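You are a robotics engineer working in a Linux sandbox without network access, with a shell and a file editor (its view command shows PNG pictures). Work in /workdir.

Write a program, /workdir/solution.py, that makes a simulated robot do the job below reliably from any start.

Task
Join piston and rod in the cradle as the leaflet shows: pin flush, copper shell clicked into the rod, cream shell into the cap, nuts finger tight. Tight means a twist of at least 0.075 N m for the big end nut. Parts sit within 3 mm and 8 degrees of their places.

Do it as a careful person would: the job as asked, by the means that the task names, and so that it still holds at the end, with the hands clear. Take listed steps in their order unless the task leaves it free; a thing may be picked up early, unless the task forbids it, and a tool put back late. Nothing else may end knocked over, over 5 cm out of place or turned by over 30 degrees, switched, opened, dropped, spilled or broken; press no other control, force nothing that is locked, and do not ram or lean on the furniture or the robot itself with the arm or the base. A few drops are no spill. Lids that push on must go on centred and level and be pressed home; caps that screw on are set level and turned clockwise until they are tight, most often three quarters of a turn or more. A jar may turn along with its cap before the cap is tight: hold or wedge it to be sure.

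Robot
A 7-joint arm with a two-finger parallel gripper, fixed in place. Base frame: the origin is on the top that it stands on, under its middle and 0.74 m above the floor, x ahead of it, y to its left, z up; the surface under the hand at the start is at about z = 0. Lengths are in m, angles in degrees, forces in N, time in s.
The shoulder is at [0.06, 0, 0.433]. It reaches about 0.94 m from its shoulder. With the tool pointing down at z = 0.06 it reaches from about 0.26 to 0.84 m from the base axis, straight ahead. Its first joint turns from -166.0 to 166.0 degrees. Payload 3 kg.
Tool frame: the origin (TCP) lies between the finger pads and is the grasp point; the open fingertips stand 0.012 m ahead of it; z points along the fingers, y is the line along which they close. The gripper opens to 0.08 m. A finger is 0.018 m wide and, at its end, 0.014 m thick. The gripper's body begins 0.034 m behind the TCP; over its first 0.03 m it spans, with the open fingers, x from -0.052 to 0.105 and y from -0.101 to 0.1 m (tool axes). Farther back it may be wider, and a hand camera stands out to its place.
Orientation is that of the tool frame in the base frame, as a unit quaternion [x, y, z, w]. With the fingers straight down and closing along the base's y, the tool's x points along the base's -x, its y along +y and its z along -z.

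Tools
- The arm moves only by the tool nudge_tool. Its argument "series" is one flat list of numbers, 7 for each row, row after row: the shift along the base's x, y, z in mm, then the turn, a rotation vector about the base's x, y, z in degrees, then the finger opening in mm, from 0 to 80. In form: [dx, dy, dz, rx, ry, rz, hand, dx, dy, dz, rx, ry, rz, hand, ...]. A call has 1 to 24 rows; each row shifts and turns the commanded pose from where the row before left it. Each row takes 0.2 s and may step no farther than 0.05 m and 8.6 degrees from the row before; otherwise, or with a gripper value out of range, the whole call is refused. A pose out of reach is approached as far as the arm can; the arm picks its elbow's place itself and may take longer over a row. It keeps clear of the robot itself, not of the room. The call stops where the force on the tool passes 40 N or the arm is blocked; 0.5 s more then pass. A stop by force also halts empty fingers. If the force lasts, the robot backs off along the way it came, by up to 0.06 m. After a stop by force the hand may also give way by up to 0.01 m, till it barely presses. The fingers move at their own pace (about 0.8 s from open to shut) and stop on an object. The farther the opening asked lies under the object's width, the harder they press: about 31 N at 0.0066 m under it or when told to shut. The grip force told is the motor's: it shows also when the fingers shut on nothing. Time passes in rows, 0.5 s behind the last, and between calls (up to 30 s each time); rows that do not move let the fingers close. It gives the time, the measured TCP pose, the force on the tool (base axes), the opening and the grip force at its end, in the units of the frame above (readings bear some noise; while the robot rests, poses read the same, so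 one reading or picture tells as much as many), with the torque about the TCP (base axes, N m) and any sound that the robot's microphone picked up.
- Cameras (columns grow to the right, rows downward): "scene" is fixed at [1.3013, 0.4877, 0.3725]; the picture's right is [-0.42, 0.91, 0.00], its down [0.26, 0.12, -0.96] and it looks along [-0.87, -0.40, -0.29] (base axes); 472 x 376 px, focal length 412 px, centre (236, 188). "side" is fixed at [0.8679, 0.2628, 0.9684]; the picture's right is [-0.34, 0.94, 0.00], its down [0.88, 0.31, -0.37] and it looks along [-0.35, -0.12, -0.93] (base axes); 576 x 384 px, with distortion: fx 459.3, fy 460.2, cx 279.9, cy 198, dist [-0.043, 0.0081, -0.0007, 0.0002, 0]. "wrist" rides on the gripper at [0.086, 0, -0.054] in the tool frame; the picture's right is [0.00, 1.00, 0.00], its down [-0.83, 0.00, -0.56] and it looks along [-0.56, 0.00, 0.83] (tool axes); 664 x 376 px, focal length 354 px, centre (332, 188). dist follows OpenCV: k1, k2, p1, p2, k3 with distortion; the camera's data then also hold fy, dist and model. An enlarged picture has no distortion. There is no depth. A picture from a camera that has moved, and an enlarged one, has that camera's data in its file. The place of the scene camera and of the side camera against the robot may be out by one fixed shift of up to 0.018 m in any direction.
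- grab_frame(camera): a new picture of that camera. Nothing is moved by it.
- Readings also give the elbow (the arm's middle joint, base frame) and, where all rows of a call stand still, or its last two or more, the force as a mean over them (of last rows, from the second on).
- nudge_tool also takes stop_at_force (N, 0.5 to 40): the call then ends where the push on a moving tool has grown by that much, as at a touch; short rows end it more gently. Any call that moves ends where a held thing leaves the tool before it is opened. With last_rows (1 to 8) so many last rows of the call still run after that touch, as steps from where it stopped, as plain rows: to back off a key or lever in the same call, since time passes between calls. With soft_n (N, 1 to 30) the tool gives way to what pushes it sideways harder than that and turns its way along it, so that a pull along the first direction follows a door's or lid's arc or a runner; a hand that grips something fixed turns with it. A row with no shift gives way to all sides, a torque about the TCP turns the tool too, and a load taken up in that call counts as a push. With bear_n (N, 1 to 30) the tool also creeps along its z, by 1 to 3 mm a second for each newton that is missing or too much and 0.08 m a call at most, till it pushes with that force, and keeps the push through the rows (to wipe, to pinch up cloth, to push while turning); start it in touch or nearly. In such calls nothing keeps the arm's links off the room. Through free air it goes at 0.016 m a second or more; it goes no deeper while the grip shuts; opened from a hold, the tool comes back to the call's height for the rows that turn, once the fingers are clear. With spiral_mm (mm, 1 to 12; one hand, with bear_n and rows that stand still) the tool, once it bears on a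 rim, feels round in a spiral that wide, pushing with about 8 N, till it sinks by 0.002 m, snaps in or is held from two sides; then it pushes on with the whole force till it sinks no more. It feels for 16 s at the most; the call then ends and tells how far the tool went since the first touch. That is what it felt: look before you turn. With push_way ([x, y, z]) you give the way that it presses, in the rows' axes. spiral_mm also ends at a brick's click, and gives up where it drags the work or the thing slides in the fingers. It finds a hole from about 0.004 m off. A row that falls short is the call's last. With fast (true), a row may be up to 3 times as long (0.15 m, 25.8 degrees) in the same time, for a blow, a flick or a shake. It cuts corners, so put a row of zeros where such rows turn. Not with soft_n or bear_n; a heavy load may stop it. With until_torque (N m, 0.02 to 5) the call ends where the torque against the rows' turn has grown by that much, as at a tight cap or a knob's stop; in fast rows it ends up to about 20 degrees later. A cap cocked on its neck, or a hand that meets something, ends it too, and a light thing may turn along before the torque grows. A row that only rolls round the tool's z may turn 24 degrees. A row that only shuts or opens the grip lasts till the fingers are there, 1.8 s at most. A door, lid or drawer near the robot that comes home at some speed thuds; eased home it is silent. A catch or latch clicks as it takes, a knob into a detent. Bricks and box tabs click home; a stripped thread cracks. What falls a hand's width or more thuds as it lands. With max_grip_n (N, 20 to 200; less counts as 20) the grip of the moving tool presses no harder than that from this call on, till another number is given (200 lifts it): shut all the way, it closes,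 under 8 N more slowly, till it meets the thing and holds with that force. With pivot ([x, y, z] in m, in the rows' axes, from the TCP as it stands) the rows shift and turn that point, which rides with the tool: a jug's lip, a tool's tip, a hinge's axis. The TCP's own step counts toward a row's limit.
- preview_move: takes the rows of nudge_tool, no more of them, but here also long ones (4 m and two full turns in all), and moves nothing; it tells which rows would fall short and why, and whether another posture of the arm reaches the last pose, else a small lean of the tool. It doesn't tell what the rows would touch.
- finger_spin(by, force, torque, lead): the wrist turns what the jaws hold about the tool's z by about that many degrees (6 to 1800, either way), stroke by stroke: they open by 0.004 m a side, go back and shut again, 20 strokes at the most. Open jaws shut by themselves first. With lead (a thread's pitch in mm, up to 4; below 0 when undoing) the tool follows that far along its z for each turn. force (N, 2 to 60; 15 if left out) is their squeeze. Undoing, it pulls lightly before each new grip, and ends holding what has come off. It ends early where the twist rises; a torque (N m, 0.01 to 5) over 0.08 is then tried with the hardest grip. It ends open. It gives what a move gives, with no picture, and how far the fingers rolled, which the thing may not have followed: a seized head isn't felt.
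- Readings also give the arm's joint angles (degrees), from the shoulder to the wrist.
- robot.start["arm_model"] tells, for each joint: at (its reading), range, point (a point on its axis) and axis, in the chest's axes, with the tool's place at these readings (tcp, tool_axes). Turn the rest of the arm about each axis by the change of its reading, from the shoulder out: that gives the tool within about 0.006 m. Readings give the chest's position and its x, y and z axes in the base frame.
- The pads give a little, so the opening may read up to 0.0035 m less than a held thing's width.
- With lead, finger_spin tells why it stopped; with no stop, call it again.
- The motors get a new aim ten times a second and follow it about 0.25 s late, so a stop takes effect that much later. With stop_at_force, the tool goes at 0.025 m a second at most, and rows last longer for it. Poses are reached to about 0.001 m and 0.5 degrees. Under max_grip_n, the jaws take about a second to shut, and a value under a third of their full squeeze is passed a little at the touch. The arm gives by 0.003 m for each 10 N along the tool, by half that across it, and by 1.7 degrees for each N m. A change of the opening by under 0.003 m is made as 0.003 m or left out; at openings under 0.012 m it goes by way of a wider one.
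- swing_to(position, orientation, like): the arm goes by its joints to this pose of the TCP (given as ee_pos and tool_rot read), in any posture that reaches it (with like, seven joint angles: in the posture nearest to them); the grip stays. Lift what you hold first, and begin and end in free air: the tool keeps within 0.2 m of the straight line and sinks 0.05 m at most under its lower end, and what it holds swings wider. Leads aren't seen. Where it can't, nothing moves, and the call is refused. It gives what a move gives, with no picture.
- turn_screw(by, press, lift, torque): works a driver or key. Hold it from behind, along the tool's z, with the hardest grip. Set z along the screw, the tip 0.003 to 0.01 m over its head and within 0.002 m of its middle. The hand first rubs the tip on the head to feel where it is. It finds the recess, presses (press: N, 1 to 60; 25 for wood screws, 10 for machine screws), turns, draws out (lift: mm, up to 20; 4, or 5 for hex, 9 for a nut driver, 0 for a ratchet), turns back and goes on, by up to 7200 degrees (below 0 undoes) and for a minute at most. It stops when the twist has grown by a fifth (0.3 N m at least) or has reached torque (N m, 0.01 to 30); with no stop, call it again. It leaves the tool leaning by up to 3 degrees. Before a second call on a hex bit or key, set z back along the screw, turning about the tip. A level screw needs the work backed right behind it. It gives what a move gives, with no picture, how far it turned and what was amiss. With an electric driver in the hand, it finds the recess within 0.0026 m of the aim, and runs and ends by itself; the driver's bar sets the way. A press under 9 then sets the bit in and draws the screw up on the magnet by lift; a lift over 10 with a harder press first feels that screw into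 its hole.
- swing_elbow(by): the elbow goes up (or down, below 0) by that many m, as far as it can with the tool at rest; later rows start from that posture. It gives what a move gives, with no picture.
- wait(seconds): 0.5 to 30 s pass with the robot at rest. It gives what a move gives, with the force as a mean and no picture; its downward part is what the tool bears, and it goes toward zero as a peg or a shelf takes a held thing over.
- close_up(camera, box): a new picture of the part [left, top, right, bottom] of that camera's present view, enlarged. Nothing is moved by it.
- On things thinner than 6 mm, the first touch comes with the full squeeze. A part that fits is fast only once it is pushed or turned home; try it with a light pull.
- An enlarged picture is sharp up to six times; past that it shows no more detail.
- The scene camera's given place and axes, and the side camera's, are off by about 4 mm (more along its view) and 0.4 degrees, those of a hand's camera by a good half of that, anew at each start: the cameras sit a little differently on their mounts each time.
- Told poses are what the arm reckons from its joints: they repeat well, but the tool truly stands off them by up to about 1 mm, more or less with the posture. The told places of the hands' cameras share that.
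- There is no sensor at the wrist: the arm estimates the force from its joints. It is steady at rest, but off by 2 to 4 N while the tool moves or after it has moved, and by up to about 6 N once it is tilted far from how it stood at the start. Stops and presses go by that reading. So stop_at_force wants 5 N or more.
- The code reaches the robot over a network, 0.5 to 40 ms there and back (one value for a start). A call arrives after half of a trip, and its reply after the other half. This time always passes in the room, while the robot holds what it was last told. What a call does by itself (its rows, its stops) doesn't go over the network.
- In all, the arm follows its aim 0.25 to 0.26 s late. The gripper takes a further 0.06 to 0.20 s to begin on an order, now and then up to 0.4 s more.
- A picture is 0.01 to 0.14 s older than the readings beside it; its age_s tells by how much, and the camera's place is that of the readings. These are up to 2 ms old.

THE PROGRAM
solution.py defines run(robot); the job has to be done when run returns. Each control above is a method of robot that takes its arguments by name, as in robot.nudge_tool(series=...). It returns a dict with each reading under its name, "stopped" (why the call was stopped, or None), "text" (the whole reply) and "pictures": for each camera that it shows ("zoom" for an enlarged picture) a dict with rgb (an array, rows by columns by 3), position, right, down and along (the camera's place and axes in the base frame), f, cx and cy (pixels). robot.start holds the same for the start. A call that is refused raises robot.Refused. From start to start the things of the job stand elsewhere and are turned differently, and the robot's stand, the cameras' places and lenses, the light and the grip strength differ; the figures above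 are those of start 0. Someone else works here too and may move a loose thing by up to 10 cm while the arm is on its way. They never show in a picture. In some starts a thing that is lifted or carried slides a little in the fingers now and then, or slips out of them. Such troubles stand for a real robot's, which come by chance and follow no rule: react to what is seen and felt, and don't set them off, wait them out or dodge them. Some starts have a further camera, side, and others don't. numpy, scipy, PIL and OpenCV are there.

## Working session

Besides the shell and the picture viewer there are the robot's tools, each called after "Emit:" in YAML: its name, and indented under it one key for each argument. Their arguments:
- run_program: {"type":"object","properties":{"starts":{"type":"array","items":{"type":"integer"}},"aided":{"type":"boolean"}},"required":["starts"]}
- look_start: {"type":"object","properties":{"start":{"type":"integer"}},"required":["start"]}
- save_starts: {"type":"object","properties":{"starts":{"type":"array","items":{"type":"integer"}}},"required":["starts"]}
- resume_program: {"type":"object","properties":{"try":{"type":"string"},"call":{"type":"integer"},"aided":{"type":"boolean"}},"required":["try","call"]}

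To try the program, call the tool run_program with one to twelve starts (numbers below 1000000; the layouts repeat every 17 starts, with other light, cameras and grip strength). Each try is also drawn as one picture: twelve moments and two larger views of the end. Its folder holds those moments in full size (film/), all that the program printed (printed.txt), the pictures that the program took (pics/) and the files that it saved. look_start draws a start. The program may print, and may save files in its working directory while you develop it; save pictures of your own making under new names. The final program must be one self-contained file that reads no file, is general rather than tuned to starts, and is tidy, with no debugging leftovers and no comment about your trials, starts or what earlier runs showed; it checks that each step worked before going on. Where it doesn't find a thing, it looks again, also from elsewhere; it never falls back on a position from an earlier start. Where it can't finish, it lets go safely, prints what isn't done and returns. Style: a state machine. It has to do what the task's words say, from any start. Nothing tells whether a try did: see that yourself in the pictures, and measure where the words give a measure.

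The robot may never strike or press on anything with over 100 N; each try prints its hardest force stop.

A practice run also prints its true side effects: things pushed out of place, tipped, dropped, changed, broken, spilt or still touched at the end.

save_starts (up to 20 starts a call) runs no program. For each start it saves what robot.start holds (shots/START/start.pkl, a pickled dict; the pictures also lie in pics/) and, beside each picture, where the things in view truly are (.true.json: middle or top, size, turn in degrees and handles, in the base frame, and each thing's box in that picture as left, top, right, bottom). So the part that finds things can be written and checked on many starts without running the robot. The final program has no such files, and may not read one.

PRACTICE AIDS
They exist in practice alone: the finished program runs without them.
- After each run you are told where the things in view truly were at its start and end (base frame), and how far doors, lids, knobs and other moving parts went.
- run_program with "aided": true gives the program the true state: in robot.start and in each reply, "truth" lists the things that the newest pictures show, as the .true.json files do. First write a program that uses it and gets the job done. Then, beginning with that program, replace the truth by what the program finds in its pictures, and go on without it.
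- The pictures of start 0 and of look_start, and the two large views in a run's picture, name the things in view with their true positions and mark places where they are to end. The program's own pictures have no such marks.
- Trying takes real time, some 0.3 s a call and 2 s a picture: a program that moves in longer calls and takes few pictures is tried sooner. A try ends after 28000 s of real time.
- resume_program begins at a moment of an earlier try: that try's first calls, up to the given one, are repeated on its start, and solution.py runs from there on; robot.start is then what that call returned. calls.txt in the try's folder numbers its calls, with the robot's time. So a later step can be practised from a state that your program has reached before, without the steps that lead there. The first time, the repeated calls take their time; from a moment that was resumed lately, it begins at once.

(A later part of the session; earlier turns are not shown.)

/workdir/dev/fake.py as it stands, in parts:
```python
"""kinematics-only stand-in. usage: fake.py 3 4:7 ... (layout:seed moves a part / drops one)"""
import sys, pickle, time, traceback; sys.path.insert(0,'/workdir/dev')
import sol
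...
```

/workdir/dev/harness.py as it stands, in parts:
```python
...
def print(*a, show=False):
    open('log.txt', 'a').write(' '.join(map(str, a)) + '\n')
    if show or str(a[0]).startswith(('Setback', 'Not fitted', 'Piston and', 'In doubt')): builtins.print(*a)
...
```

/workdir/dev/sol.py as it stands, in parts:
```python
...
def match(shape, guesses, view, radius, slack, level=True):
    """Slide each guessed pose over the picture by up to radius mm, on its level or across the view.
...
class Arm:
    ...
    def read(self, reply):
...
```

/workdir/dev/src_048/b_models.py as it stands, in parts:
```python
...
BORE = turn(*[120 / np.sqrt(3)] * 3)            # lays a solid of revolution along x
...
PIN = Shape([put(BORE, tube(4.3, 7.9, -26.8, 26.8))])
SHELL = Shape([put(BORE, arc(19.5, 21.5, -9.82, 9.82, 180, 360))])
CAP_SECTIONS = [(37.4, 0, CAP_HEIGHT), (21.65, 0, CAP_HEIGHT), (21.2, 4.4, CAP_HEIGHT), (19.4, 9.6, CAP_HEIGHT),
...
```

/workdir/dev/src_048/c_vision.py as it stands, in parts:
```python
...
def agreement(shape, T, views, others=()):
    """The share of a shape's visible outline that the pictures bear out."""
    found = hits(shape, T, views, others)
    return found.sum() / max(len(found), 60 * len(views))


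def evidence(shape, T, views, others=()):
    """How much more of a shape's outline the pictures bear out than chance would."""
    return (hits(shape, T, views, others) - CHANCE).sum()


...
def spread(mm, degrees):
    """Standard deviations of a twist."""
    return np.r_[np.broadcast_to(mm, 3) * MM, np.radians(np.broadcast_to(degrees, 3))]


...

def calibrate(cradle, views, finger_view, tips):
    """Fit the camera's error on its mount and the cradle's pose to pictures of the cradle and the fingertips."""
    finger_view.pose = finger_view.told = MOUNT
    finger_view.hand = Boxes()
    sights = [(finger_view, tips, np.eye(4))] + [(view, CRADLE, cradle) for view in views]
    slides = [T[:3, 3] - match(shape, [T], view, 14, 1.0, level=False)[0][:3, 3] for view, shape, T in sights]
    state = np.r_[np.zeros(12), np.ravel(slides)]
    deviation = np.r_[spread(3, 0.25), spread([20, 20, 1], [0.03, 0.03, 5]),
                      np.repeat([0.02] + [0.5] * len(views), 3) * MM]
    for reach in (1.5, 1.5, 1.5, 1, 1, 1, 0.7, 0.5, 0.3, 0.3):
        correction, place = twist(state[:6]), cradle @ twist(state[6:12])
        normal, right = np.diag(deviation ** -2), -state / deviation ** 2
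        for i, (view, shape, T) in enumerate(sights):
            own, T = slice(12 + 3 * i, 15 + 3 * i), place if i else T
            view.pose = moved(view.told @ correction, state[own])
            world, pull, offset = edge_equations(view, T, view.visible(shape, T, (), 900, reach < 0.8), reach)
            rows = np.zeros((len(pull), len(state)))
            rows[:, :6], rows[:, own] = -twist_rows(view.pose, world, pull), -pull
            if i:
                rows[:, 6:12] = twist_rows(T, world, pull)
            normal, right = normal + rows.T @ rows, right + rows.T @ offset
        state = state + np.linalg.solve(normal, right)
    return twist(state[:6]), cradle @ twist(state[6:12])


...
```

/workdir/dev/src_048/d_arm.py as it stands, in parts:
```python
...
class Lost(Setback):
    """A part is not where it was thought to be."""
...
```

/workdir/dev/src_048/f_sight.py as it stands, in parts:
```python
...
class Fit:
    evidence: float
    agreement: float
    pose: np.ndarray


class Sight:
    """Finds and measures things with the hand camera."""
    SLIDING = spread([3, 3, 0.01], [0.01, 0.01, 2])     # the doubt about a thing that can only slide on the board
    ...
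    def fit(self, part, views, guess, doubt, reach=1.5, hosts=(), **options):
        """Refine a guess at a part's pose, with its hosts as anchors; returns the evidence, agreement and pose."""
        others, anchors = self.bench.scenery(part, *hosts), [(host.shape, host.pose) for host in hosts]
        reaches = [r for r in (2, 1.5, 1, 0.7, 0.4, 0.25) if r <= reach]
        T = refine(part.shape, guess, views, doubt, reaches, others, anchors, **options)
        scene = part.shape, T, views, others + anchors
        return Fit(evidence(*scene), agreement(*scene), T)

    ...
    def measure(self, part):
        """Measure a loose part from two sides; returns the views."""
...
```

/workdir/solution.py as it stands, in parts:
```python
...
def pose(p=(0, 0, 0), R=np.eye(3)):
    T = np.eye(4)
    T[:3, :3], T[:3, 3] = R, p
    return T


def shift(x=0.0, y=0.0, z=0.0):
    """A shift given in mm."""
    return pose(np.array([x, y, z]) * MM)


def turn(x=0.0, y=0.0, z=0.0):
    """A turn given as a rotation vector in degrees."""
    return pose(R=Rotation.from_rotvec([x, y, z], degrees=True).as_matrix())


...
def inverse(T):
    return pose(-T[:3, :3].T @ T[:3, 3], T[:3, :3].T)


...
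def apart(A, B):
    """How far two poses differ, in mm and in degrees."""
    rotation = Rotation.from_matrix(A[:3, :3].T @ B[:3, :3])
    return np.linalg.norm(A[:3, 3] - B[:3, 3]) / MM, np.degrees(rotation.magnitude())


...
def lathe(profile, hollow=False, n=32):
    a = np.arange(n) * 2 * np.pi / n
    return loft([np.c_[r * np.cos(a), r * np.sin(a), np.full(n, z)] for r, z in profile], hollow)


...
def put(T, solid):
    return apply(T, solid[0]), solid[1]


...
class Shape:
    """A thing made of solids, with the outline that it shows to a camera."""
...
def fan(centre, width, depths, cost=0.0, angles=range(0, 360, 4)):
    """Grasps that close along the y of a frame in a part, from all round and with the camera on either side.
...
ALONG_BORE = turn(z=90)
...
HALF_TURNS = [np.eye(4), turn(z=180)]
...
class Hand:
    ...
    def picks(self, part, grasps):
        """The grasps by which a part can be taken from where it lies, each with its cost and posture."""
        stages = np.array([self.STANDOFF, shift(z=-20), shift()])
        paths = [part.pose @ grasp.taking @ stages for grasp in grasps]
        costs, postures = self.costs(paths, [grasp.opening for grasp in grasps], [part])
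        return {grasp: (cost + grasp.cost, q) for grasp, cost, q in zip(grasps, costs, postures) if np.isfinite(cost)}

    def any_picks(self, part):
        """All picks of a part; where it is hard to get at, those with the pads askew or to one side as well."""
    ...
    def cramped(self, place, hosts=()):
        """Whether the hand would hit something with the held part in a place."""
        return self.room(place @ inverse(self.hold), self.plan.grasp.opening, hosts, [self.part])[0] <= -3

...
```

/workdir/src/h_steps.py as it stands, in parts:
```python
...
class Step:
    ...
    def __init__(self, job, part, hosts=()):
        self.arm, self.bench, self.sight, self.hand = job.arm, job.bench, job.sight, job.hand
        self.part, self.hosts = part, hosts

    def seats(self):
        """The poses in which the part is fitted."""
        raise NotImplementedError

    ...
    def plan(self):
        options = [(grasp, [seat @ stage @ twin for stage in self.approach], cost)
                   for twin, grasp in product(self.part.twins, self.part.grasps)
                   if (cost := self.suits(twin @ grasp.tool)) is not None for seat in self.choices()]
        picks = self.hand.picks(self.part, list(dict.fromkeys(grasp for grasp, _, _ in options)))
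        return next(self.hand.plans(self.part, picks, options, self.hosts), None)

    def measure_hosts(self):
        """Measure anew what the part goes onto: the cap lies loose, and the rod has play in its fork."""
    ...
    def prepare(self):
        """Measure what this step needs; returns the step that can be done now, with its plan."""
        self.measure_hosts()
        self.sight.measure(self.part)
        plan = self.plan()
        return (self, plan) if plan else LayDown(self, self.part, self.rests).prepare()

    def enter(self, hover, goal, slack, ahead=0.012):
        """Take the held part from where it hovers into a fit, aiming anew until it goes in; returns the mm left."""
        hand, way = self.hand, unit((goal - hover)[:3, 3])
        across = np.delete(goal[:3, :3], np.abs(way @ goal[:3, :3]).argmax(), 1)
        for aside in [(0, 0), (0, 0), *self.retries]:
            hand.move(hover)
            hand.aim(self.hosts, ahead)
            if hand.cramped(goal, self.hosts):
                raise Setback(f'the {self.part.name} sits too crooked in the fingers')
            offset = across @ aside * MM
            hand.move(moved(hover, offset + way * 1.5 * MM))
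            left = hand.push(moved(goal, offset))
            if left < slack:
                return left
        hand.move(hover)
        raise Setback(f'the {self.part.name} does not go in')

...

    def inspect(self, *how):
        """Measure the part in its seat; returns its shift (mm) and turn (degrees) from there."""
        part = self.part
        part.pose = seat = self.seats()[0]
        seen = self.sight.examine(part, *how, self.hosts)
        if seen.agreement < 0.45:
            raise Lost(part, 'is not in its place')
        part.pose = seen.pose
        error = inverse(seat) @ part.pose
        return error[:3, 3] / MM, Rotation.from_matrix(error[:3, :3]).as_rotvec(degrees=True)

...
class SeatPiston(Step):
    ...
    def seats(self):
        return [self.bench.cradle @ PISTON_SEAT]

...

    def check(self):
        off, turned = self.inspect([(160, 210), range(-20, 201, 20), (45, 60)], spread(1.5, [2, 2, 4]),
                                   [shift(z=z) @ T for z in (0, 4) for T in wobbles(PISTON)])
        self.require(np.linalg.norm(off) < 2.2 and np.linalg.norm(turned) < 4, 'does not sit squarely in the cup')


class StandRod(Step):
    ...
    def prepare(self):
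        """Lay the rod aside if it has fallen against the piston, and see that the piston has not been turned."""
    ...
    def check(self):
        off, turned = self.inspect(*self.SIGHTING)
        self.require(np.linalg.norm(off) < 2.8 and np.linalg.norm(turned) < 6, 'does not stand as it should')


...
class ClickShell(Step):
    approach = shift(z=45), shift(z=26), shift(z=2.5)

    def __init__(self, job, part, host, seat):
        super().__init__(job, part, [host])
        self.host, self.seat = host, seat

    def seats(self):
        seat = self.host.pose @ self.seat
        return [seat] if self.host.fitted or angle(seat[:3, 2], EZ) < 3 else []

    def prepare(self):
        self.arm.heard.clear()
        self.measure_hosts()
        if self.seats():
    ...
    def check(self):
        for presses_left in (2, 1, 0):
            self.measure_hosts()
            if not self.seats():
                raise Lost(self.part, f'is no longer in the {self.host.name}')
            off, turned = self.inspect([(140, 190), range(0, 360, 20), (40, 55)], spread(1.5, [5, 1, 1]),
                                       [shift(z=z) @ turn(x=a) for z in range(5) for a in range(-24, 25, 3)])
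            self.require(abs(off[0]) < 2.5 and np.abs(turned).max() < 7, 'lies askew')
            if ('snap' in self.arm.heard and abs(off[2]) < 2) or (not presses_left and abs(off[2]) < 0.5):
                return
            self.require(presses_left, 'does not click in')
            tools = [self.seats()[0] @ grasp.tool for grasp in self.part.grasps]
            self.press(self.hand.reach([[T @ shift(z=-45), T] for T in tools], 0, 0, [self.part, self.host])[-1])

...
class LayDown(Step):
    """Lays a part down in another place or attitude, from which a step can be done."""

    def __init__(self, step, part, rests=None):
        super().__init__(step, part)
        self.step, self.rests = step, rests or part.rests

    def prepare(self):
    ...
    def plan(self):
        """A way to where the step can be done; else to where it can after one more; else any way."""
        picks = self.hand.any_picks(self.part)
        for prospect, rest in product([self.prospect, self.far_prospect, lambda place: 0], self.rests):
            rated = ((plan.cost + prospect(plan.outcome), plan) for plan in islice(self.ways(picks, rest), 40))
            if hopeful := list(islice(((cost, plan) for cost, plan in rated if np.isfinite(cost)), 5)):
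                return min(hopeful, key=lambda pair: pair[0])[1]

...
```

```bash
cd /workdir; cat > dev/t_piv.py <<'E'
import glob,re,numpy as np
for f in sorted(glob.glob('/workdir/runs/0[234][0-9]_*/log.txt')):
    L=open(f).read().splitlines(); name=f.split('/')[-2]
    for i,l in enumerate(L):
        if l.startswith('plan ') and not l.startswith(('plan LayDown','plan Clear')):
            seg=[]
            for m in L[i+1:]:
                if m.startswith(('== saved','plan ')): break
                seg.append(m)
            tr=[m for m in seg if re.match(r'  track [a-z ]+ \[\d+\] ',m)]
            rot=[np.array(re.findall(r'\[([^\]]*)\]',m)[2].split(),float) for m in tr]
            sh=[np.array(re.findall(r'\[([^\]]*)\]',m)[1].split(),float) for m in tr]
            pushes=[m for m in seg if m.startswith('push')]
            if 'Nut' in l: rot=rot[:3]
            if len(rot)>1 and max(np.linalg.norm(r) for r in rot[1:3])>5 or len(pushes)>4:
                print(name,l[5:26],'rot',[round(float(np.linalg.norm(r)),1) for r in rot[1:4]],'pushes',len(pushes),[m for m in seg if m.startswith('Setback')])
E
python3 dev/t_piv.py
```

```text
029_start320 StandRod rod cost 3.7 rot [6.5] pushes 0 ['Setback: the rod has shifted in the fingers.']
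031_start515 StandRod rod cost 3.7 rot [0.1, 0.2, 0.1] pushes 9 ['Setback: the rod does not go in.']
031_start523 SeatPiston piston cos rot [5.2, 0.6] pushes 2 []
031_start523 StandRod rod cost 5.4 rot [0.2, 0.2, 0.0] pushes 9 ['Setback: the rod does not go in.']
035_start517 StandRod rod cost 4.1 rot [0.2, 0.1, 0.1] pushes 21 ['Setback: the rod does not go in.']
035_start521 InsertPin pin cost 3. rot [0.3, 0.2, 0.1] pushes 5 []
036_start612 SeatPiston piston cos rot [8.3, 5.3] pushes 2 ['Setback: practice: believed cradle pose corrupted.']
036_start612 StandRod rod cost 3.8 rot [5.2, 1.6] pushes 2 ['Setback: the rod is not in its place.']
036_start614 StandRod rod cost 3.7 rot [0.4, 0.1, 0.1] pushes 30 ['Setback: the rod does not go into the fork.']
036_start614 StandRod rod cost 7.7 rot [0.2, 0.1, 0.1] pushes 7 ['Setback: the rod is not in its place.']
036_start615 InsertPin pin cost 2. rot [3.5, 0.9, 0.2] pushes 5 ['Setback: practice: believed cradle pose corrupted.']
036_start620 StandRod rod cost 7.1 rot [1.2, 0.2, 0.1] pushes 20 ['Setback: the rod does not go into the fork.']
036_start620 StandRod rod cost 8.4 rot [0.2, 0.1, 0.1] pushes 9 ['Setback: the rod has shifted in the fingers.']
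036_start620 StandRod rod cost 7.8 rot [0.3, 0.1, 0.8] pushes 5 []
037_start622 FitCap cap cost 3.1 w rot [7.4, 0.1] pushes 1 []
039_start320 StandRod rod cost 4.3 rot [0.2, 0.1, 0.0] pushes 5 []
039_start616 StandRod rod cost 4.1 rot [0.4, 0.1, 0.1] pushes 6 []
039_start616 FitCap cap cost 5.0 w rot [11.8, 0.8] pushes 1 ['Setback: the arm was held up: None.']
039_start625 StandRod rod cost 4.2 rot [0.1, 0.1, 0.2] pushes 12 []
040_start717 InsertPin pin cost 3. rot [0.1, 0.5, 0.1] pushes 9 []
040_start719 SeatPiston piston cos rot [8.1, 2.3] pushes 2 ['Setback: the piston does not sit squarely in the cup.']
047_start0 StandRod rod cost 4.4 rot [0.5, 0.4, 0.2] pushes 28 ['Setback: the rod has shifted in the fingers.']
047_start0 StandRod rod cost 13. rot [0.7, 0.3, 0.2] pushes 29 ['Setback: the rod has shifted in the fingers.']
047_start0 StandRod rod cost 14. rot [0.2, 0.2, 0.6] pushes 25 ['Setback: the rod sits too crooked in the fingers.']
047_start11 StandRod rod cost 3.4 rot [5.2, 0.1] pushes 2 []
047_start7 StandRod rod cost 6.3 rot [0.3, 0.1, 0.8] pushes 29 ['Setback: the rod has shifted in the fingers.']
047_start7 StandRod rod cost 15. rot [0.3, 0.2, 0.5] pushes 30 ['Setback: the rod has shifted in the fingers.']
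048_start16 StandRod rod cost 3.8 rot [0.1, 0.1, 0.2] pushes 5 []
049_start3 InsertPin pin cost 3. rot [17.9, 0.3, 1.0] pushes 9 []
```

```bash
cd /workdir; for s in 6 8; do echo "=== $s"; grep -v 'measure failed\|redness\|cradle fit' runs/049_start$s/log.txt | grep -A32 'copper shell was let go' | cut -c1-210; done
```

```text
=== 6
Setback: the copper shell was let go for practice.
== saved 733 t 997.1 real 1456 cpu 291
  track copper shell [735, 740] 0.76/237 moved [ 0.01  0.03 -0.05] [0.03 0.17 0.03] sway [-0.14  0.09 -0.08]
  track copper shell [735, 740] 0.76/237 moved [-0. -0. -0.] [-0.    0.02  0.01] sway [-0.14  0.09 -0.08]
  measure copper shell [735, 740] 0.76/238 [ -1.93  11.55 168.16] up [-0.    0.05  1.  ] moved [  5.84  -5.76 -20.09]
perched copper shell 740 [ -2.  12. 168.] [-0.    0.05  1.  ]
== saved 740 t 1011.9 real 1475 cpu 297
  track rod [743, 746] 0.70/203 moved [-0.06  0.12  0.16] [ 0.11  0.09 -0.14] sway [-0.16 -0.05  0.26]
  track copper shell [749, 754] 0.70/186 moved [-0.05 -0.03  0.03] [ 0.15 -0.32  0.16] sway [ 0.   -0.02  0.03]
  track copper shell [749, 754] 0.70/189 moved [-0.   -0.    0.01] [ 0.04 -0.03 -0.  ] sway [ 0.   -0.03  0.03]
  measure copper shell [749, 754] 0.70/189 [ -2.    17.43 161.53] up [0.   0.14 0.99] moved [-4.19  4.12 -6.63]
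plan LayDown copper shell cost 6.6 w19.6 skew (0, 0, 0) tilt -23 > -15 [  38.    9.   -2.  143.   39.   38. -131.] [  29.   49.    1.   99.   19.   41. -136.]
  track copper shell [759] 0.73/32 moved [-0.45 -0.05  0.01] [0.   0.06 0.17] sway [0. 0. 0.]
  track copper shell [778] 0.86/158 moved [ 0.53  0.8  -4.17] [19.6  -0.16 -0.04] sway [-0.22 -0.21 -0.04]
push copper shell 0.48 0.1
  track copper shell [784, 787] 0.95/541 moved [-0.    0.01  0.  ] [0. 0. 0.] sway [-0.19  0.1   0.  ]
  track copper shell [784, 787] 0.95/541 moved [-0.  0.  0.] [ 0. -0.  0.] sway [-0.19  0.1   0.  ]
  measure copper shell [784, 787] 0.94/535 [ 160.57 -110.06   22.77] up [-0.  0.  1.] moved [0.44 0.36 0.09]
== saved 787 t 1085.3 real 1575 cpu 313
  track rod [791, 794] 0.18/-92 moved [ 2.52  5.38 -2.55] [-6.38  1.79  4.18] sway [-0.    0.02  0.05]
Setback: the rod is not where it was left.
== saved 799 t 1106.8 real 1594 cpu 316
  track rod [801, 804] 0.12/-150 moved [-0.02  0.44  0.18] [-0.08 -0.08 -0.34] sway [-0.09  0.04  0.14]
Setback: the rod is not where it was left.
== saved 810 t 1122.9 real 1609 cpu 318
  track rod [812, 815] 0.18/-106 moved [-2.84  7.51  1.37] [-3.85 -6.3  -0.49] sway [-0.02 -0.02 -0.07]
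Setback: the rod is not where it was left.
== saved 821 t 1139.3 real 1625 cpu 321
  track rod [823, 826] 0.17/-117 moved [-2.74  7.49  1.82] [-4.34 -6.58 -0.26] sway [-0.12  0.01  0.03]
Setback: the rod is not where it was left.
== saved 832 t 1155.8 real 1641 cpu 324
  track rod [834, 837] 0.13/-143 moved [-0.27  0.86  0.21] [ 0.15  0.22 -0.65] sway [-0.09 -0.09 -0.04]
Setback: the rod is not where it was left.
=== 8
Setback: the copper shell was let go for practice.
== saved 709 t 989.2 real 1492 cpu 303
  track copper shell [713, 718] 0.36/8 moved [ 2.31 -0.21  0.66] [ 0.62 -4.05 -0.41] sway [0.31 0.39 0.05]
  track copper shell [713, 718] 0.43/66 moved [-2.67  0.19  0.26] [0.09 1.65 2.04] sway [0.12 0.15 0.03]
  track copper shell [721, 726] 0.82/226 moved [-0.51 -1.72  0.69] [ 3.49  1.87 -2.2 ] sway [-0.14 -0.13 -0.02]
  track copper shell [721, 726] 0.82/226 moved [-0.   -0.01  0.03] [-0.04  0.03  0.01] sway [ 0.06 -0.01 -0.01]
  measure copper shell [721, 726] 0.82/223 [ -0.42  20.25 168.42] up [-0.    0.73  0.68] moved [ -1.44   1.08 -17.35]
perched copper shell 726 [ -0.  20. 168.] [-0.    0.73  0.68]
== saved 726 t 1021.6 real 1542 cpu 317
  track rod [729, 732] 0.65/168 moved [ 0.09 -0.38  0.09] [-0.05  0.13  0.05] sway [0.16 0.02 0.05]
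  track copper shell [735, 740] 0.92/342 moved [ 0.2  -1.12  2.3 ] [-6.6   0.07  0.24] sway [ 0.13 -0.03  0.06]
  track copper shell [735, 740] 0.93/345 moved [ 0.02 -0.07 -0.01] [-0.05  0.03  0.03] sway [-0.07 -0.01  0.09]
  measure copper shell [735, 740] 0.92/343 [ -0.81  20.4  167.25] up [-0.    0.69  0.72] moved [-0.38 -0.17 -1.17]
plan LayDown copper shell cost 7.2 w19.6 skew (0, 0, 0) tilt -14 > 25 [  41.    7.   -2.  145.   27.   32. -120.] [ 10.  30.  -1. 145.   9.  30.   1.]
  track copper shell [746] 0.95/139 moved [-0.2 -0.1 -0.2] [-0.02  0.03  0.05] sway [0. 0. 0.]
  track copper shell [765] 0.99/180 moved [-0.06 -4.21 -6.8 ] [13.21 -0.04  0.01] sway [-0.01 -0.07  0.13]
push copper shell 0.57 0.1
  track copper shell [772, 775] 0.97/494 moved [-0.   -0.04 -0.03] [-0.01  0.   -0.  ] sway [ 0.13 -0.02 -0.07]
  track copper shell [772, 775] 0.97/494 moved [-0. -0. -0.] [-0. -0.  0.] sway [ 0.13 -0.02 -0.07]
  measure copper shell [772, 775] 0.97/494 [-179.94 -130.08   22.47] up [-0.  0.  1.] moved [ 0.1  -0.01 -0.31]
== saved 775 t 1091.6 real 1634 cpu 333
  track rod [777, 780] 0.15/-109 moved [ 0.89  8.03 -2.42] [-6.17  3.91  2.29] sway [0.02 0.08 0.19]
Setback: the rod is not where it was left.
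== saved 785 t 1107.8 real 1650 cpu 335
  track rod [787, 790] 0.14/-114 moved [ 0.8   8.18 -2.22] [-6.63  3.62  2.56] sway [-0.07  0.05  0.12]
Setback: the rod is not where it was left.
== saved 795 t 1122.2 real 1664 cpu 338
  track rod [797, 800] 0.19/-107 moved [-3.41  8.48  3.82] [-3.57 -6.32 -2.35] sway [ 0.06 -0.11 -0.11]
Setback: the rod is not where it was left.
== saved 806 t 1137.9 real 1679 cpu 340
  track rod [808, 811] 0.18/-118 moved [-3.48  8.19  3.72] [-3.95 -6.54 -2.46] sway [ 0.09 -0.09 -0.06]
Setback: the rod is not where it was left.
== saved 817 t 1153.7 real 1697 cpu 343
```

```bash
cd /workdir; cp -r src dev/src_049; cat dev/ed.py; cat > /tmp/e.py <<'E'
import sys; sys.path.insert(0,'/workdir/dev')
def sub(f,a,b):
    p='/workdir/src/'+f; s=open(p).read(); assert s.count(a)==1,(f,a,s.count(a)); open(p,'w').write(s.replace(a,b))
sub('b_models.py',"SHELL = Shape(","PIN_HOLE = Shape([put(BORE, lathe([(4.3, 26.7), (4.3, 26.8)]))])       # tells a flush pin from an empty bore\nSHELL = Shape(")
sub('c_vision.py','''def calibrate(cradle''','''def shows(view, shape, T):
    """Whether a picture clearly shows a small shape near a pose."""
    return agreement(shape, match(shape, [T], view, 3.5, 0.3, level=False)[0], [view]) > 0.75


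def calibrate(cradle''')
sub('f_sight.py','''    pose: np.ndarray


class Sight''','''    pose: np.ndarray
    views: list = ()


class Sight''')
sub('f_sight.py',"return Fit(evidence(*scene), agreement(*scene), T)","return Fit(evidence(*scene), agreement(*scene), T, views)")
sub('h_steps.py','''            if hand.cramped(goal, self.hosts):
''','''            if hand.cramped(goal, self.hosts) or apart(inverse(hand.hold), hand.plan.grasp.tool)[1] > 12:
''')
sub('h_steps.py','''        if seen.agreement < 0.45:
            raise Lost(part, 'is not in its place')
''','''        if not self.convinced(seen):
            raise Lost(part, 'is not in its place')
''')
sub('h_steps.py','''    def inspect(self, *how):''','''    def convinced(self, seen):
        return seen.agreement > 0.45

    def inspect(self, *how):''')
sub('h_steps.py','''    def check(self):
        for pushes_left in (2, 1, 0):''','''    def convinced(self, seen):
        return super().convinced(seen) and any(shows(view, PIN_HOLE, seen.pose @ end)
                                               for view, end in product(seen.views, HALF_TURNS))

    def check(self):
        for pushes_left in (2, 1, 0):''')
sub('h_steps.py','''    approach = shift(z=45), shift(z=26), shift(z=2.5)
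''','''    approach = shift(z=45), shift(z=26), shift(z=2.5)
    SIGHTING = ([(140, 190), range(0, 360, 20), (40, 55)], spread(1.5, [5, 1, 1]),
                [shift(z=z) @ turn(x=a) for z in range(5) for a in range(-60, 61, 3)])
    SHALLOW = [grasp for a in range(-60, 61, 10) for grasp in      # the fingertips stay clear of the bowl
               fan(turn(x=a) @ shift(z=-21.5) @ ALONG_BORE, 19.6, [13.6], angles=[0])]
''')
sub('h_steps.py','''        self.measure_hosts()
        if self.seats():
            self.sight.measure(self.part)
''','''        self.measure_hosts()
        if any(apart(seat, self.part.pose)[0] < 9 for seat in self.seats()):
            self.inspect(*self.SIGHTING)
            return LayDown(self, self.part, grasps=self.SHALLOW).prepare()
        if self.seats():
            self.sight.measure(self.part)
''')
sub('h_steps.py','''            off, turned = self.inspect([(140, 190), range(0, 360, 20), (40, 55)], spread(1.5, [5, 1, 1]),
                                       [shift(z=z) @ turn(x=a) for z in range(5) for a in range(-24, 25, 3)])
''','''            off, turned = self.inspect(*self.SIGHTING)
''')
sub('h_steps.py','''    def __init__(self, step, part, rests=None):
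        super().__init__(step, part)
        self.step, self.rests = step, rests or part.rests
''','''    def __init__(self, step, part, rests=None, grasps=None):
        super().__init__(step, part)
        self.step, self.rests, self.grasps = step, rests or part.rests, grasps
''')
sub('h_steps.py','''        picks = self.hand.any_picks(self.part)
        for prospect''','''        picks = self.hand.picks(self.part, self.grasps) if self.grasps else self.hand.any_picks(self.part)
        for prospect''')
E
python3 /tmp/e.py; ./build.sh; awk 'length>120' solution.py; cat dev/fake.py; cat src/d_arm.py
```

```text
def sub(path, old, new, n=1):
    s=open(path).read()
    assert s.count(old)>=1, (path, old)
    open(path,'w').write(s.replace(old,new,n))
def between(path, a, b, new):
    s=open(path).read()
    i=s.index(a); j=s.index(b,i+1) if b else len(s)
    open(path,'w').write(s[:i]+new+s[j:])
"""kinematics-only stand-in. usage: fake.py 3 4:7 ... (layout:seed moves a part / drops one)"""
import sys, pickle, time, traceback; sys.path.insert(0,'/workdir/dev')
import sol
from sol import *
import lay
np.set_printoptions(precision=2, suppress=True, linewidth=200)
class Refused(Exception): pass
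class Fake:
    Refused=Refused
    def __init__(s,i):
        s.start=pickle.load(open(f'/workdir/shots/{i}/start.pkl','rb')); s.kin=Kinematics(s.start); s.q=np.radians(s.start['joint angles'])
        s.kin.limits=np.radians(s.start['arm_model']['range'])
        s.aim=s.kin.tools([s.q])[0]; s.open=80; s.width=0; s.swings=0; s.spun=0
    def reply(s,stopped=None,text=''):
        T=s.kin.tools([s.q])[0]
        return {'ee_pos':T[:3,3],'tool_rot':Rotation.from_matrix(T[:3,:3]).as_quat(),'joint angles':np.degrees(s.q),'opening':max(s.open,s.width)*MM,'force':[0,0,0],'text':text,'stopped':stopped}
    def nudge_tool(s,series,**o):
        for r in np.reshape(series,(-1,7)):
            s.aim=pose(s.aim[:3,3]+r[:3]*MM,(turn(*r[3:6])@s.aim)[:3,:3]); s.open=r[6]
            if r[6]>s.width: s.width=0
        q,ok=s.kin.solve(s.aim,s.q,ease=0.0); s.q=q[0]
        return s.reply(None if ok[0] else 'out of reach', 'heard: snap' if o.get('stop_at_force')==5 else '')
    def swing_to(s,position,orientation,like):
        s.aim=pose(position,Rotation.from_quat(orientation).as_matrix()); s.q=s.kin.solve(s.aim,np.radians(like),ease=0)[0][0]; s.swings+=1
        return s.reply()
    def finger_spin(s,by,**o):
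        s.width=0; s.open=21; return s.reply('the twist at the wrist rose to the torque asked for')
class Pic:
    def __init__(s,arm): s.pose=s.nominal=arm.pose@arm.mount; s.eye=s.pose[:3,3]; s.tool=arm.pose
Arm.picture=lambda s,*a:Pic(s)
Arm.mosaic=lambda s:Pic(s)
Sight.track=lambda s,part,v,strays,*a,**k:Fit(200,.9,strays[0] if part.engaged and 'nut' in part.name else part.pose)
def measure(s,part):
    v=[s.look_at(part)]; v.append(s.look_at(part,v)); return v
Sight.measure=measure
Sight.follow_cradle=lambda s:None
_pick=Hand.pick
def pick(s,part,plan):
    g=s.arm.set_grip
    def sg(o,**k):
        if o==0: s.arm.robot.width=plan.grasp.width
        g(o,**k)
    s.arm.set_grip=sg
    try: _pick(s,part,plan)
    finally: del s.arm.set_grip
Hand.pick=pick
def from_truth(job, things):
    b = job.bench; nuts = list(b.nuts)
    names = {'slipper piston': b.piston, 'forged rod': b.rod, 'big end cap': b.cap, 'copper rod shell': b.copper, 'cream cap shell': b.cream, 'bright piston pin': b.pin}
    h = job.sight.heading(b.cradle)
    for t in things:
        p = (nuts.pop() if nuts else None) if t['name'] == 'big end nut' else names.get(t['name'])
        if not p: continue
        R = turn(z=t['yaw']) @ p.rests[0]
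        if p is b.rod: R = turn(z=h + (t['yaw'] - h - 83 + 90) % 180 - 90) @ ON_FACE
        if p is b.pin: R = turn(z=h)
        p.pose = pose(t['centre']) @ R @ pose(-p.shape.middle)
    if b.pin.pose is None: b.pin.pose=b.cradle@shift(230,10,20)
def real_layout(job,i):
    """poses as measured in a real run of this layout, if there is one"""
    try: st=pickle.load(open(f'/workdir/dev/layout{i}.pkl','rb'))
    except FileNotFoundError: return False
    job.bench.fixture.pose=st[0]
    for p,T in zip(job.bench.parts,st[1]): p.pose=T
    return True
def displace(job,part,rng,drop):
    b=job.bench; old=part.pose
    for _ in range(500):
        d=rng.uniform(-1,1,2)*(0.25 if drop else 0.1)
        if np.linalg.norm(d)>(0.25 if drop else 0.1): continue
        R=old[:3,:3]
        if drop: R=(turn(z=rng.uniform(0,360))@part.rests[rng.integers(len(part.rests))])[:3,:3]
        mid=apply(old,part.shape.middle)+[*d,0]
        T=b.rested(part.shape,pose(mid,R)@pose(-part.shape.middle))
        g=b.ground(apply(T,part.shape.hull)); c=apply(inverse(b.cradle),mid)/MM
        if np.ptp(g)<1e-6 and part.shape.boxes.gap(T,b.things(part))[0]>2 and -215<c[1]<140 and abs(c[0])<420 and np.hypot(mid[0]-.06,mid[1])<0.8 and np.hypot(mid[0],mid[1])>0.28:
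            part.pose=T; return f"{'drop' if drop else 'move'} {part.name} {c.round()} up{T[2,:3].round(1)}"
    return 'none'
LOG=[]
class Dev(Job):
    def choose(s):
        if s.event and s.undone() and s.undone()[0].part is s.event[0]:
            LOG.append(displace(s,*s.event)); s.event=None
        s.t=time.time(); return super().choose()
    def fetch(s):
        p=s.plan; LOG.append(f"{type(s.task).__name__[:3]}:{s.task.part.name[:3]} c{p.cost:.1f}"+(' skew' if np.any(p.grasp.skew) else '')+(f" {time.time()-s.t:.0f}s" if time.time()-s.t>6 else ''))
        if s.stop and s.stop(s): raise StopIteration
        return super().fetch()
    def drag_out(s):
        p=s.task.part; a=p.middle; t=time.time(); r=super().drag_out(); LOG.append(f"Drag:{p.name[:3]} {(s.bench.cradle[:3,:3].T@(p.middle-a)/MM)[:2].round()} {time.time()-t:.0f}s")
        if p.shape.boxes.gap(p.pose,s.bench.things(p))[0]>3: p.pose=s.bench.rested(p.shape,p.pose)
        return r
    def recover(s):
        if s.rounds['setbacks']>=4: return s.leave
        return super().recover()
    stop=None
sol.print=lambda *a: LOG.append('\n  !! '+a[0]) if str(a[0]).startswith(('Setback','Not fitted')) else None
def make(arg):
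    i,_,seed=arg.partition(':'); i=int(i)
    job=Dev(Fake(i)); b=job.bench; job.event=None
    if not real_layout(job,i):
        x,y,a=lay.CR[i]; b.fixture.pose=pose([x,y,0])@turn(z=a); from_truth(job,lay.things(i))
    job.oriented=True; job.orient=job.choose; b.board=b.cradle
    if seed:
        rng=np.random.default_rng([i,int(seed)]); job.event=(b.parts[int(seed)%8],rng,int(seed)>=100)
    return job
def why(job, tools, opening, touched, without=()):
    b = job.bench
    obs = dict(table=TABLE.at(b.cradle), board=BOARD.at(b.cradle), stand=STAND, **{n: B.at(b.cradle) for n, B in dict(rails=RAILS, chocks=CHOCKS, fixture=FIXTURE, bolts=BOLTS, leaflet=LEAFLET).items()}, **{p.name: p.shape.boxes.at(p.pose) for p in b.known(*without)})
    for T in tools:
        out = [(bn, n, round(float(g), 1)) for bn, body in dict(hand=HAND, wrist=WRIST, fingers=fingers(opening)).items() for n, B in obs.items()
               if (g := body.gap(T, B)[0]) < 2.5 and not (bn == 'fingers' and (n in [p.name for p in touched] or n in ('table', 'board') and g > -1.5))]
        q,c=job.arm.kinematics.postures(T, b.obstacles(*without))
        print('   ', out, np.degrees(q[0]).round(), c)
def from_state(path, layout=0):
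    st=pickle.load(open('/workdir/runs/'+path,'rb')); robot=Fake(layout); robot.start=st['start']; robot.kin=Kinematics(robot.start); robot.kin.limits=np.radians(robot.start['arm_model']['range'])
    job=Dev(robot); job.event=None; job.bench.fixture.pose=job.bench.board=st['cradle']; job.oriented=True; job.orient=job.choose
    for part,(T,f),s in zip(job.bench.parts,st['parts'],st['solids']):
        part.pose,part.fitted=T,f
        if s: part.shape=Shape(s)
    return job
if __name__=='__main__':
    for arg in sys.argv[1:]:
        LOG.clear(); t=time.time(); job=make(arg)
        try: job.run()
        except Exception: LOG.append(traceback.format_exc())
        print(arg,'OK' if not job.undone() else 'FAIL',f'{time.time()-t:.0f}s swings {job.arm.robot.swings} |',' | '.join(LOG),flush=True)


# --------------------------------------------------------------------------------------- arm

class Setback(Exception):
    """A step did not work out and has to be looked at again."""


class Unreachable(Setback):
    """The arm has no clear way to a pose."""


class Lost(Setback):
    """A part is not where it was thought to be."""

    def __init__(self, part, how):
        super().__init__(f'the {part.name} {how}')
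        self.part = part


class Kinematics:
    """The arm's geometry, for choosing postures before it moves."""
    READY = np.radians([0, 10, 0, 125, 0, 55, -45])
    SWEEP = np.array([1, 1, 1, 1, 0.7, 0.7, 0.3])       # how much room each joint's turn takes

    def __init__(self, start):
        model, chest = start['arm_model'], np.array(start['chest position'])
        self.rest, self.limits = np.radians(model['at']), np.radians(model['range'])
        self.points, self.axes = np.array(model['point']) + chest, unit(np.array(model['axis']))
        self.tool = pose(np.array(model['tcp']) + chest,
                         Rotation.from_matrix(np.transpose(model['tool_axes'])).as_matrix())
        self.limits = self.limits + np.radians([3, -3])
        self.limits[1, 0] = np.radians(-60)
        self.limits[2] = np.radians([-75, 75])
        self.limits[3, 0] = np.radians(38)
        elbow, wrist = self.points[3], self.points[5]
        along = unit(wrist - elbow)
        across = unit(self.axes[5] - along * (along @ self.axes[5]))
        forearm = pose(wrist, np.c_[np.cross(across, along), across, along])
        self.forearm = Boxes([[-55, 55, -60, 125, -200, 50], [-65, 65, -65, 65, -400, -200]]).at(forearm)

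    def chain(self, q):
        """The motion of each link away from the rest posture, for an array of postures."""
        links, T = [], np.eye(4)
        for angles, axis, point in zip((q - self.rest).T, self.axes, self.points):
            K = np.cross(np.eye(3), axis)
            joint = np.tile(np.eye(4), (len(q), 1, 1))
            joint[:, :3, :3] += np.sin(angles)[:, None, None] * K + (1 - np.cos(angles))[:, None, None] * K @ K
            joint[:, :3, 3] = point - joint[:, :3, :3] @ point
            T = T @ joint
            links.append(T)
        return np.stack(links, 1)

    def tools(self, q):
        return self.chain(np.asarray(q))[:, -1] @ self.tool

    def strain(self, q):
        """How awkward postures are: near a limit, with the elbow aside or the wrist straight."""
        room = np.degrees(np.minimum(q - self.limits[:, 0], self.limits[:, 1] - q))
        return (2 * np.exp(-room / [10, 10, 10, 5, 10, 10, 12]).sum(1) + 0.5 * q[:, 2] ** 2 + 0.05 * q[:, 4] ** 2
                + np.exp(-(q[:, 5] + np.radians(10)).clip(0) / 0.3))

    def solve(self, targets, q, ease=0.15):
        """Postures that reach the targets, starting from q, and which of them do."""
        targets, q = np.reshape(targets, (-1, 4, 4)), np.array(q, float).reshape(-1, 7)
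        for round_ in range(45):
            links = self.chain(q)
            tool = links[:, -1] @ self.tool
            spin = Rotation.from_matrix(targets[:, :3, :3] @ tool[:, :3, :3].transpose(0, 2, 1)).as_rotvec()
            error = np.c_[targets[:, :3, 3] - tool[:, :3, 3], 0.3 * spin]
            axes = (links[..., :3, :3] @ self.axes[..., None])[..., 0]
            points = (links[..., :3, :3] @ self.points[..., None])[..., 0] + links[..., :3, 3]
            J = np.concatenate([np.cross(axes, tool[:, None, :3, 3] - points), 0.3 * axes], 2)
            relief = np.zeros_like(q)
            if round_ < 35:
                base = self.strain(q)
                relief = ease * np.transpose([(base - self.strain(q + 1e-3 * e)) / 1e-3 for e in np.eye(7)])
                relief = relief.clip(-0.2, 0.2)
            rest = error - (relief[:, None] @ J)[:, 0]
            step = relief + (J @ np.linalg.solve(J.transpose(0, 2, 1) @ J + 3e-4 * np.eye(6), rest[..., None]))[..., 0]
            q = np.clip(q + step / np.maximum(np.abs(step).max(1, keepdims=True) / 0.4, 1), *self.limits.T)
        return q, np.linalg.norm(error, axis=1) < 1 * MM

    def postures(self, targets, obstacles):
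        """The least awkward clear posture for each target, and its strain (infinite if there is none)."""
        targets = np.reshape(targets, (-1, 4, 4))
        wrists = np.radians([(0, -150), (0, 30), (90, -120), (-90, -120), (90, 0), (-90, 60)])
        seeds = np.tile(self.READY, (len(targets), len(wrists), 1))
        seeds[..., 0] = np.arctan2(targets[:, 1, 3], targets[:, 0, 3] - self.points[0, 0])[:, None]
        seeds[..., [4, 6]] = wrists
        q, reached = self.solve(np.repeat(targets, len(wrists), 0), seeds)
        reached[reached] = self.clear(q[reached], obstacles, 10)
        strain = np.where(reached, self.strain(q), np.inf).reshape(len(targets), -1)
        best = np.arange(len(targets)), strain.argmin(1)
        return q.reshape(seeds.shape)[best], strain[best]

    def ways_out(self, q):
        """A posture, and others that draw its tool back, lift it or take it farther from the shoulder."""
        tool = self.tools([q])[0]
        outward = unit((tool[:3, 3] - self.points[0]) * [1, 1, 0])
        targets = [moved(tool @ shift(z=-back), (up * EZ + out * outward) * MM)
                   for back, up, out in product((0, 50), (0, 50, 100, 160, 230, 320), (0, 45, 90, 160, -80))][1:]
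        postures, reached = self.solve(targets, [q] * len(targets), ease=0.03)
        raised = [q - np.radians([0, shoulder, 0, elbow, 0, 0, 0])
                  for shoulder, elbow in product((10, 25, 45), (0, 15, 35))]
        return np.vstack([q, postures[reached], np.clip(raised, *self.limits.T)])

    def effort(self, ways, peril):
        """What it costs to go through each series of postures, with a load's peril at the places that it passes."""
        effort = np.linalg.norm(np.diff(ways, axis=1) * self.SWEEP, axis=2).sum(1)
        if peril and len(ways):
            q = np.linspace(ways[:, :-1], ways[:, 1:], 4)
            places = np.array([self.tools(some.reshape(-1, 7))[:, :3, 3] for some in q]).reshape(*q.shape[:3], 3)
            stretches = np.linalg.norm(np.diff(places, axis=0), axis=3)
            effort += 12 * (stretches * peril((places[1:] + places[:-1]) / 2)).sum((0, 2))
        return effort

    def clear(self, q, obstacles, margin=0):
        """Whether the forearm keeps off the obstacles and the hand off the forearm."""
        if not len(q):
            return np.zeros(0, bool)
        links = self.chain(q)
        hand = np.linalg.inv(links[:, 4]) @ links[:, 6] @ self.tool
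        return (self.forearm.gap(links[:, 4], obstacles) > margin) & (HAND.gap(hand, self.forearm) > margin)


class Arm:
    """The robot's moves and pictures, in poses."""

    def __init__(self, robot):
        self.robot = robot
        self.kinematics = Kinematics(robot.start)
        self.lens = robot.start['pictures']['wrist']
        self.correction = np.eye(4)
        self.grip = 80.0
        self.heard = set()      # the sounds since this was last cleared
        self.read(robot.start)
        self.aim = self.pose

    def read(self, reply):
        self.reply = reply
        self.pose = pose(reply['ee_pos'], Rotation.from_quat(reply['tool_rot']).as_matrix())
        self.q = np.radians(reply['joint angles'])
        self.opening = reply['opening'] / MM
        self.force = np.array(reply['force'])
        self.heard.update(*(re.findall(r'\w+', line) for line in re.findall(r'heard:(.*)', reply['text'])))
        return reply

    def call(self, name, **arguments):
        try:
            return self.read(getattr(self.robot, name)(**arguments))
        except self.robot.Refused as refusal:
            raise Unreachable(f'{name} was refused: {refusal}')

    def go(self, *targets, step=20, slack=6, **options):
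        """Move straight through the targets, by step mm a row; returns whether nothing stopped the arm."""
        rows, corners = [], [self.aim, *targets]
        for last, target in zip(corners, targets):
            way = (target[:3, 3] - last[:3, 3]) / MM
            spin = Rotation.from_matrix(target[:3, :3] @ last[:3, :3].T).as_rotvec(degrees=True)
            count = int(max(np.linalg.norm(way) / step, np.linalg.norm(spin) / 6)) + 1
            rows += [[*way / count, *spin / count, self.grip]] * count
        for first in range(0, len(rows), 24):
            self.call('nudge_tool', series=np.ravel(rows[first:first + 24]).tolist(), **options)
            if self.reply['stopped']:
                break
        arrived = not self.reply['stopped'] and apart(self.pose, targets[-1])[0] < slack
        self.aim = targets[-1] if arrived else self.pose
        if len(targets) == 1 and 'line' in (self.reply['stopped'] or ''):
            along = unit(way + 1e-9)
            self.aim = moved(corners[0], along * (along @ (self.pose - corners[0])[:3, 3]))
        return arrived

    def glide(self, *targets, **options):
        """Move straight through what should be free air."""
        arrived = self.go(*targets, **options)
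        if not self.reply['stopped'] and apart(self.pose, targets[-1])[0] > 0.9:
            self.aim = self.pose
            arrived = self.go(targets[-1], **options)
        if not arrived:
            raise Setback(f'the arm was held up: {self.reply["stopped"]}')

    def press(self, target, force):
        """Touch what lies on the way to a target and push it straight down, until it snaps or bears the force."""
        unloaded = self.force
        self.go(target, step=2, stop_at_force=5)
        for _ in range(16):
            load = self.force - unloaded
            if 'snap' in self.heard or load[2] > force:
                break
            if not self.go(moved(self.aim, np.r_[0.15 * load[:2], -2] * MM), slack=30):
                break

    def set_grip(self, opening, **options):
        self.grip = float(np.clip(opening, 0, 80))
        self.call('nudge_tool', series=[0, 0, 0, 0, 0, 0, self.grip], **options)

    def swing(self, target, q):
        self.call('swing_to', position=target[:3, 3].tolist(), like=np.degrees(q).tolist(),
                  orientation=Rotation.from_matrix(target[:3, :3]).as_quat().tolist())
        arrived = not self.reply['stopped'] and apart(self.pose, target)[0] < 6
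        self.aim = target if arrived else self.pose
        if not arrived:
            raise Setback(f'the arm was held up: {self.reply["stopped"]}')

    def ease(self, target, q):
        """Swing in short stages: that keeps the arm close to its way, and too slow to throw a part that slips."""
        for between in np.linspace(self.q, q, int(apart(self.pose, target)[0] / 30) + 2)[1:-1]:
            with suppress(Unreachable):
                self.swing(self.kinematics.tools([between])[0], between)
        self.swing(target, q)

    def route(self, goal, obstacles, load, peril, rise):
        """A clear way to a goal posture: out, across at least rise m higher, and in again.

        Returns the postures along it, and the room (mm) that it leaves.
        """
        arm = self.kinematics
        body = HAND + WRIST + fingers(self.opening) + load
        ends = arm.tools([self.q, goal])
        end_gaps = body.gaps(ends, obstacles)
        slopes = np.where(end_gaps < -5, 0.6, 0.1)
        exits, entries = arm.ways_out(self.q), arm.ways_out(goal)
        stops = np.vstack([exits, entries])

        @cache
        def clear(first, second, margin):
            way = np.linspace(stops[first], stops[second], int(np.abs(stops[first] - stops[second]).max() / 0.04) + 2)
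            tools = arm.tools(way)
            travelled = np.linalg.norm(tools[:, None, :3, 3] - ends[:, :3, 3], axis=2) / MM
            needed = np.minimum(end_gaps - 1 + slopes * travelled[..., None], margin).min(1)
            between = way[travelled.min(1) > 15]
            return (body.gaps(tools, obstacles) > needed).all() and arm.clear(between, obstacles).all()

        def leg(first, second):
            return np.linspace(first, second, int(np.ceil(np.abs((second - first) * arm.SWEEP).max() / 0.8)) + 1)[1:]

        heights = arm.tools(stops)[:, 2, 3]
        ways = [(0, out, back, len(exits)) for out in range(len(exits)) for back in range(len(exits), len(stops))
                if min(heights[[out, back]] - ends[:, 2, 3]) > rise]
        order = np.argsort(arm.effort(stops[np.array(ways, int).reshape(-1, 4)], peril), kind='stable')
        for margin in (25, 12, 4):
            begun = (ways[k] for k in order if clear(*ways[k][:2], margin) and clear(*ways[k][2:], margin))
            for way in islice(begun, 300):
                if clear(*way[1:3], margin):
                    return [q for a, b in zip(way, way[1:]) for q in leg(stops[a], stops[b])][:-1], margin
        raise Unreachable('there is no clear way for the arm')

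    def travel(self, target, goal, obstacles, load=Boxes(), peril=None):
        """Take the tool and its load to a pose and posture without touching anything, if need be by a higher way."""
        for rise in (-1, 0.09, 0.2):
            with suppress(Unreachable):
                postures, margin = self.route(goal, obstacles, load, peril, rise)
                move = self.ease if peril or margin < 20 else self.swing
                for q in postures:
                    move(self.kinematics.tools([q])[0], q)
                return move(target, goal)
        raise Unreachable('the arm finds no way to its goal')

    def travel_to_best(self, targets, costs, obstacles):
        """Go to the cheapest of some poses that the arm can reach."""
        targets = np.array(targets)
        room = (HAND + WRIST + fingers(self.opening)).gap(targets, obstacles)
        costs = np.where(room > 12, costs + 3 * np.exp(-room / 15), np.inf)
        short = np.argsort(costs)[:min(np.isfinite(costs).sum(), 200)]
        if len(short):
            q, strain = self.kinematics.postures(targets[short], obstacles)
            total = costs[short] + strain + 0.25 * np.abs((q - self.q) * [1, 1, 1, 1, 1, 1, 0.5]).sum(1)
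            for k in np.argsort(total)[:min(np.isfinite(total).sum(), 5)]:
                with suppress(Unreachable):
                    return self.travel(targets[short[k]], q[k], obstacles)
        raise Unreachable('the arm cannot get to a place to look from')

    @property
    def mount(self):
        return MOUNT @ self.correction

    def drift(self, view):
        """How far the tool's told place lies from where a fitted view puts it."""
        return (self.pose - view.pose @ inverse(self.mount))[:3, 3]

    def enlarged(self, box):
        return self.robot.close_up(camera='wrist', box=[int(edge) for edge in box])['pictures']['zoom']

    def view(self, picture):
        view = View(picture, self.correction)
        view.tool = self.pose
        view.hand = fingers(self.opening).grown(0.4).at(inverse(self.mount))
        return view

    def picture(self, middle=None, radius=0.0):
        """A view of the hand camera, enlarged on a sphere if one is given."""
        lens, size = self.lens, np.array(self.lens['rgb'].shape[1::-1])
        if middle is not None:
            local = apply(inverse(self.pose @ self.mount), middle)
            half = size / 2 * max(2 * lens['f'] * radius / max(local[2], 0.02) / size[1], 1 / 6)
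            if half[0] < 0.45 * size[0]:
                centre = [lens['cx'], lens['cy']] + lens['f'] * local[:2] / max(local[2], 0.02)
                centre = np.clip(centre, half, size - half)
                return self.view(self.enlarged(np.round(np.r_[centre - half, centre + half])))
        return self.view(self.robot.grab_frame(camera='wrist')['pictures']['wrist'])

    def mosaic(self):
        """The camera's whole view, put together from its four enlarged quarters."""
        height, width = np.array(self.lens['rgb'].shape[:2]) // 2
        tiles = [[self.enlarged([x, y, x + width, y + height]) for x in (0, width)] for y in (0, height)]
        halves = [stitch(*[np.swapaxes(tile['rgb'], 0, 1) for tile in row]).swapaxes(0, 1) for row in tiles]
        return self.view({**tiles[0][0], 'rgb': stitch(*halves)})

    def camera_at(self, target, distance, heading, dip):
        """The tool's pose that points the camera at a target, along a heading and downward by dip degrees."""
        camera = pose(target) @ turn(z=heading) @ turn(y=90 + dip) @ turn(z=90) @ shift(z=-distance)
        return camera @ inverse(self.mount)
```

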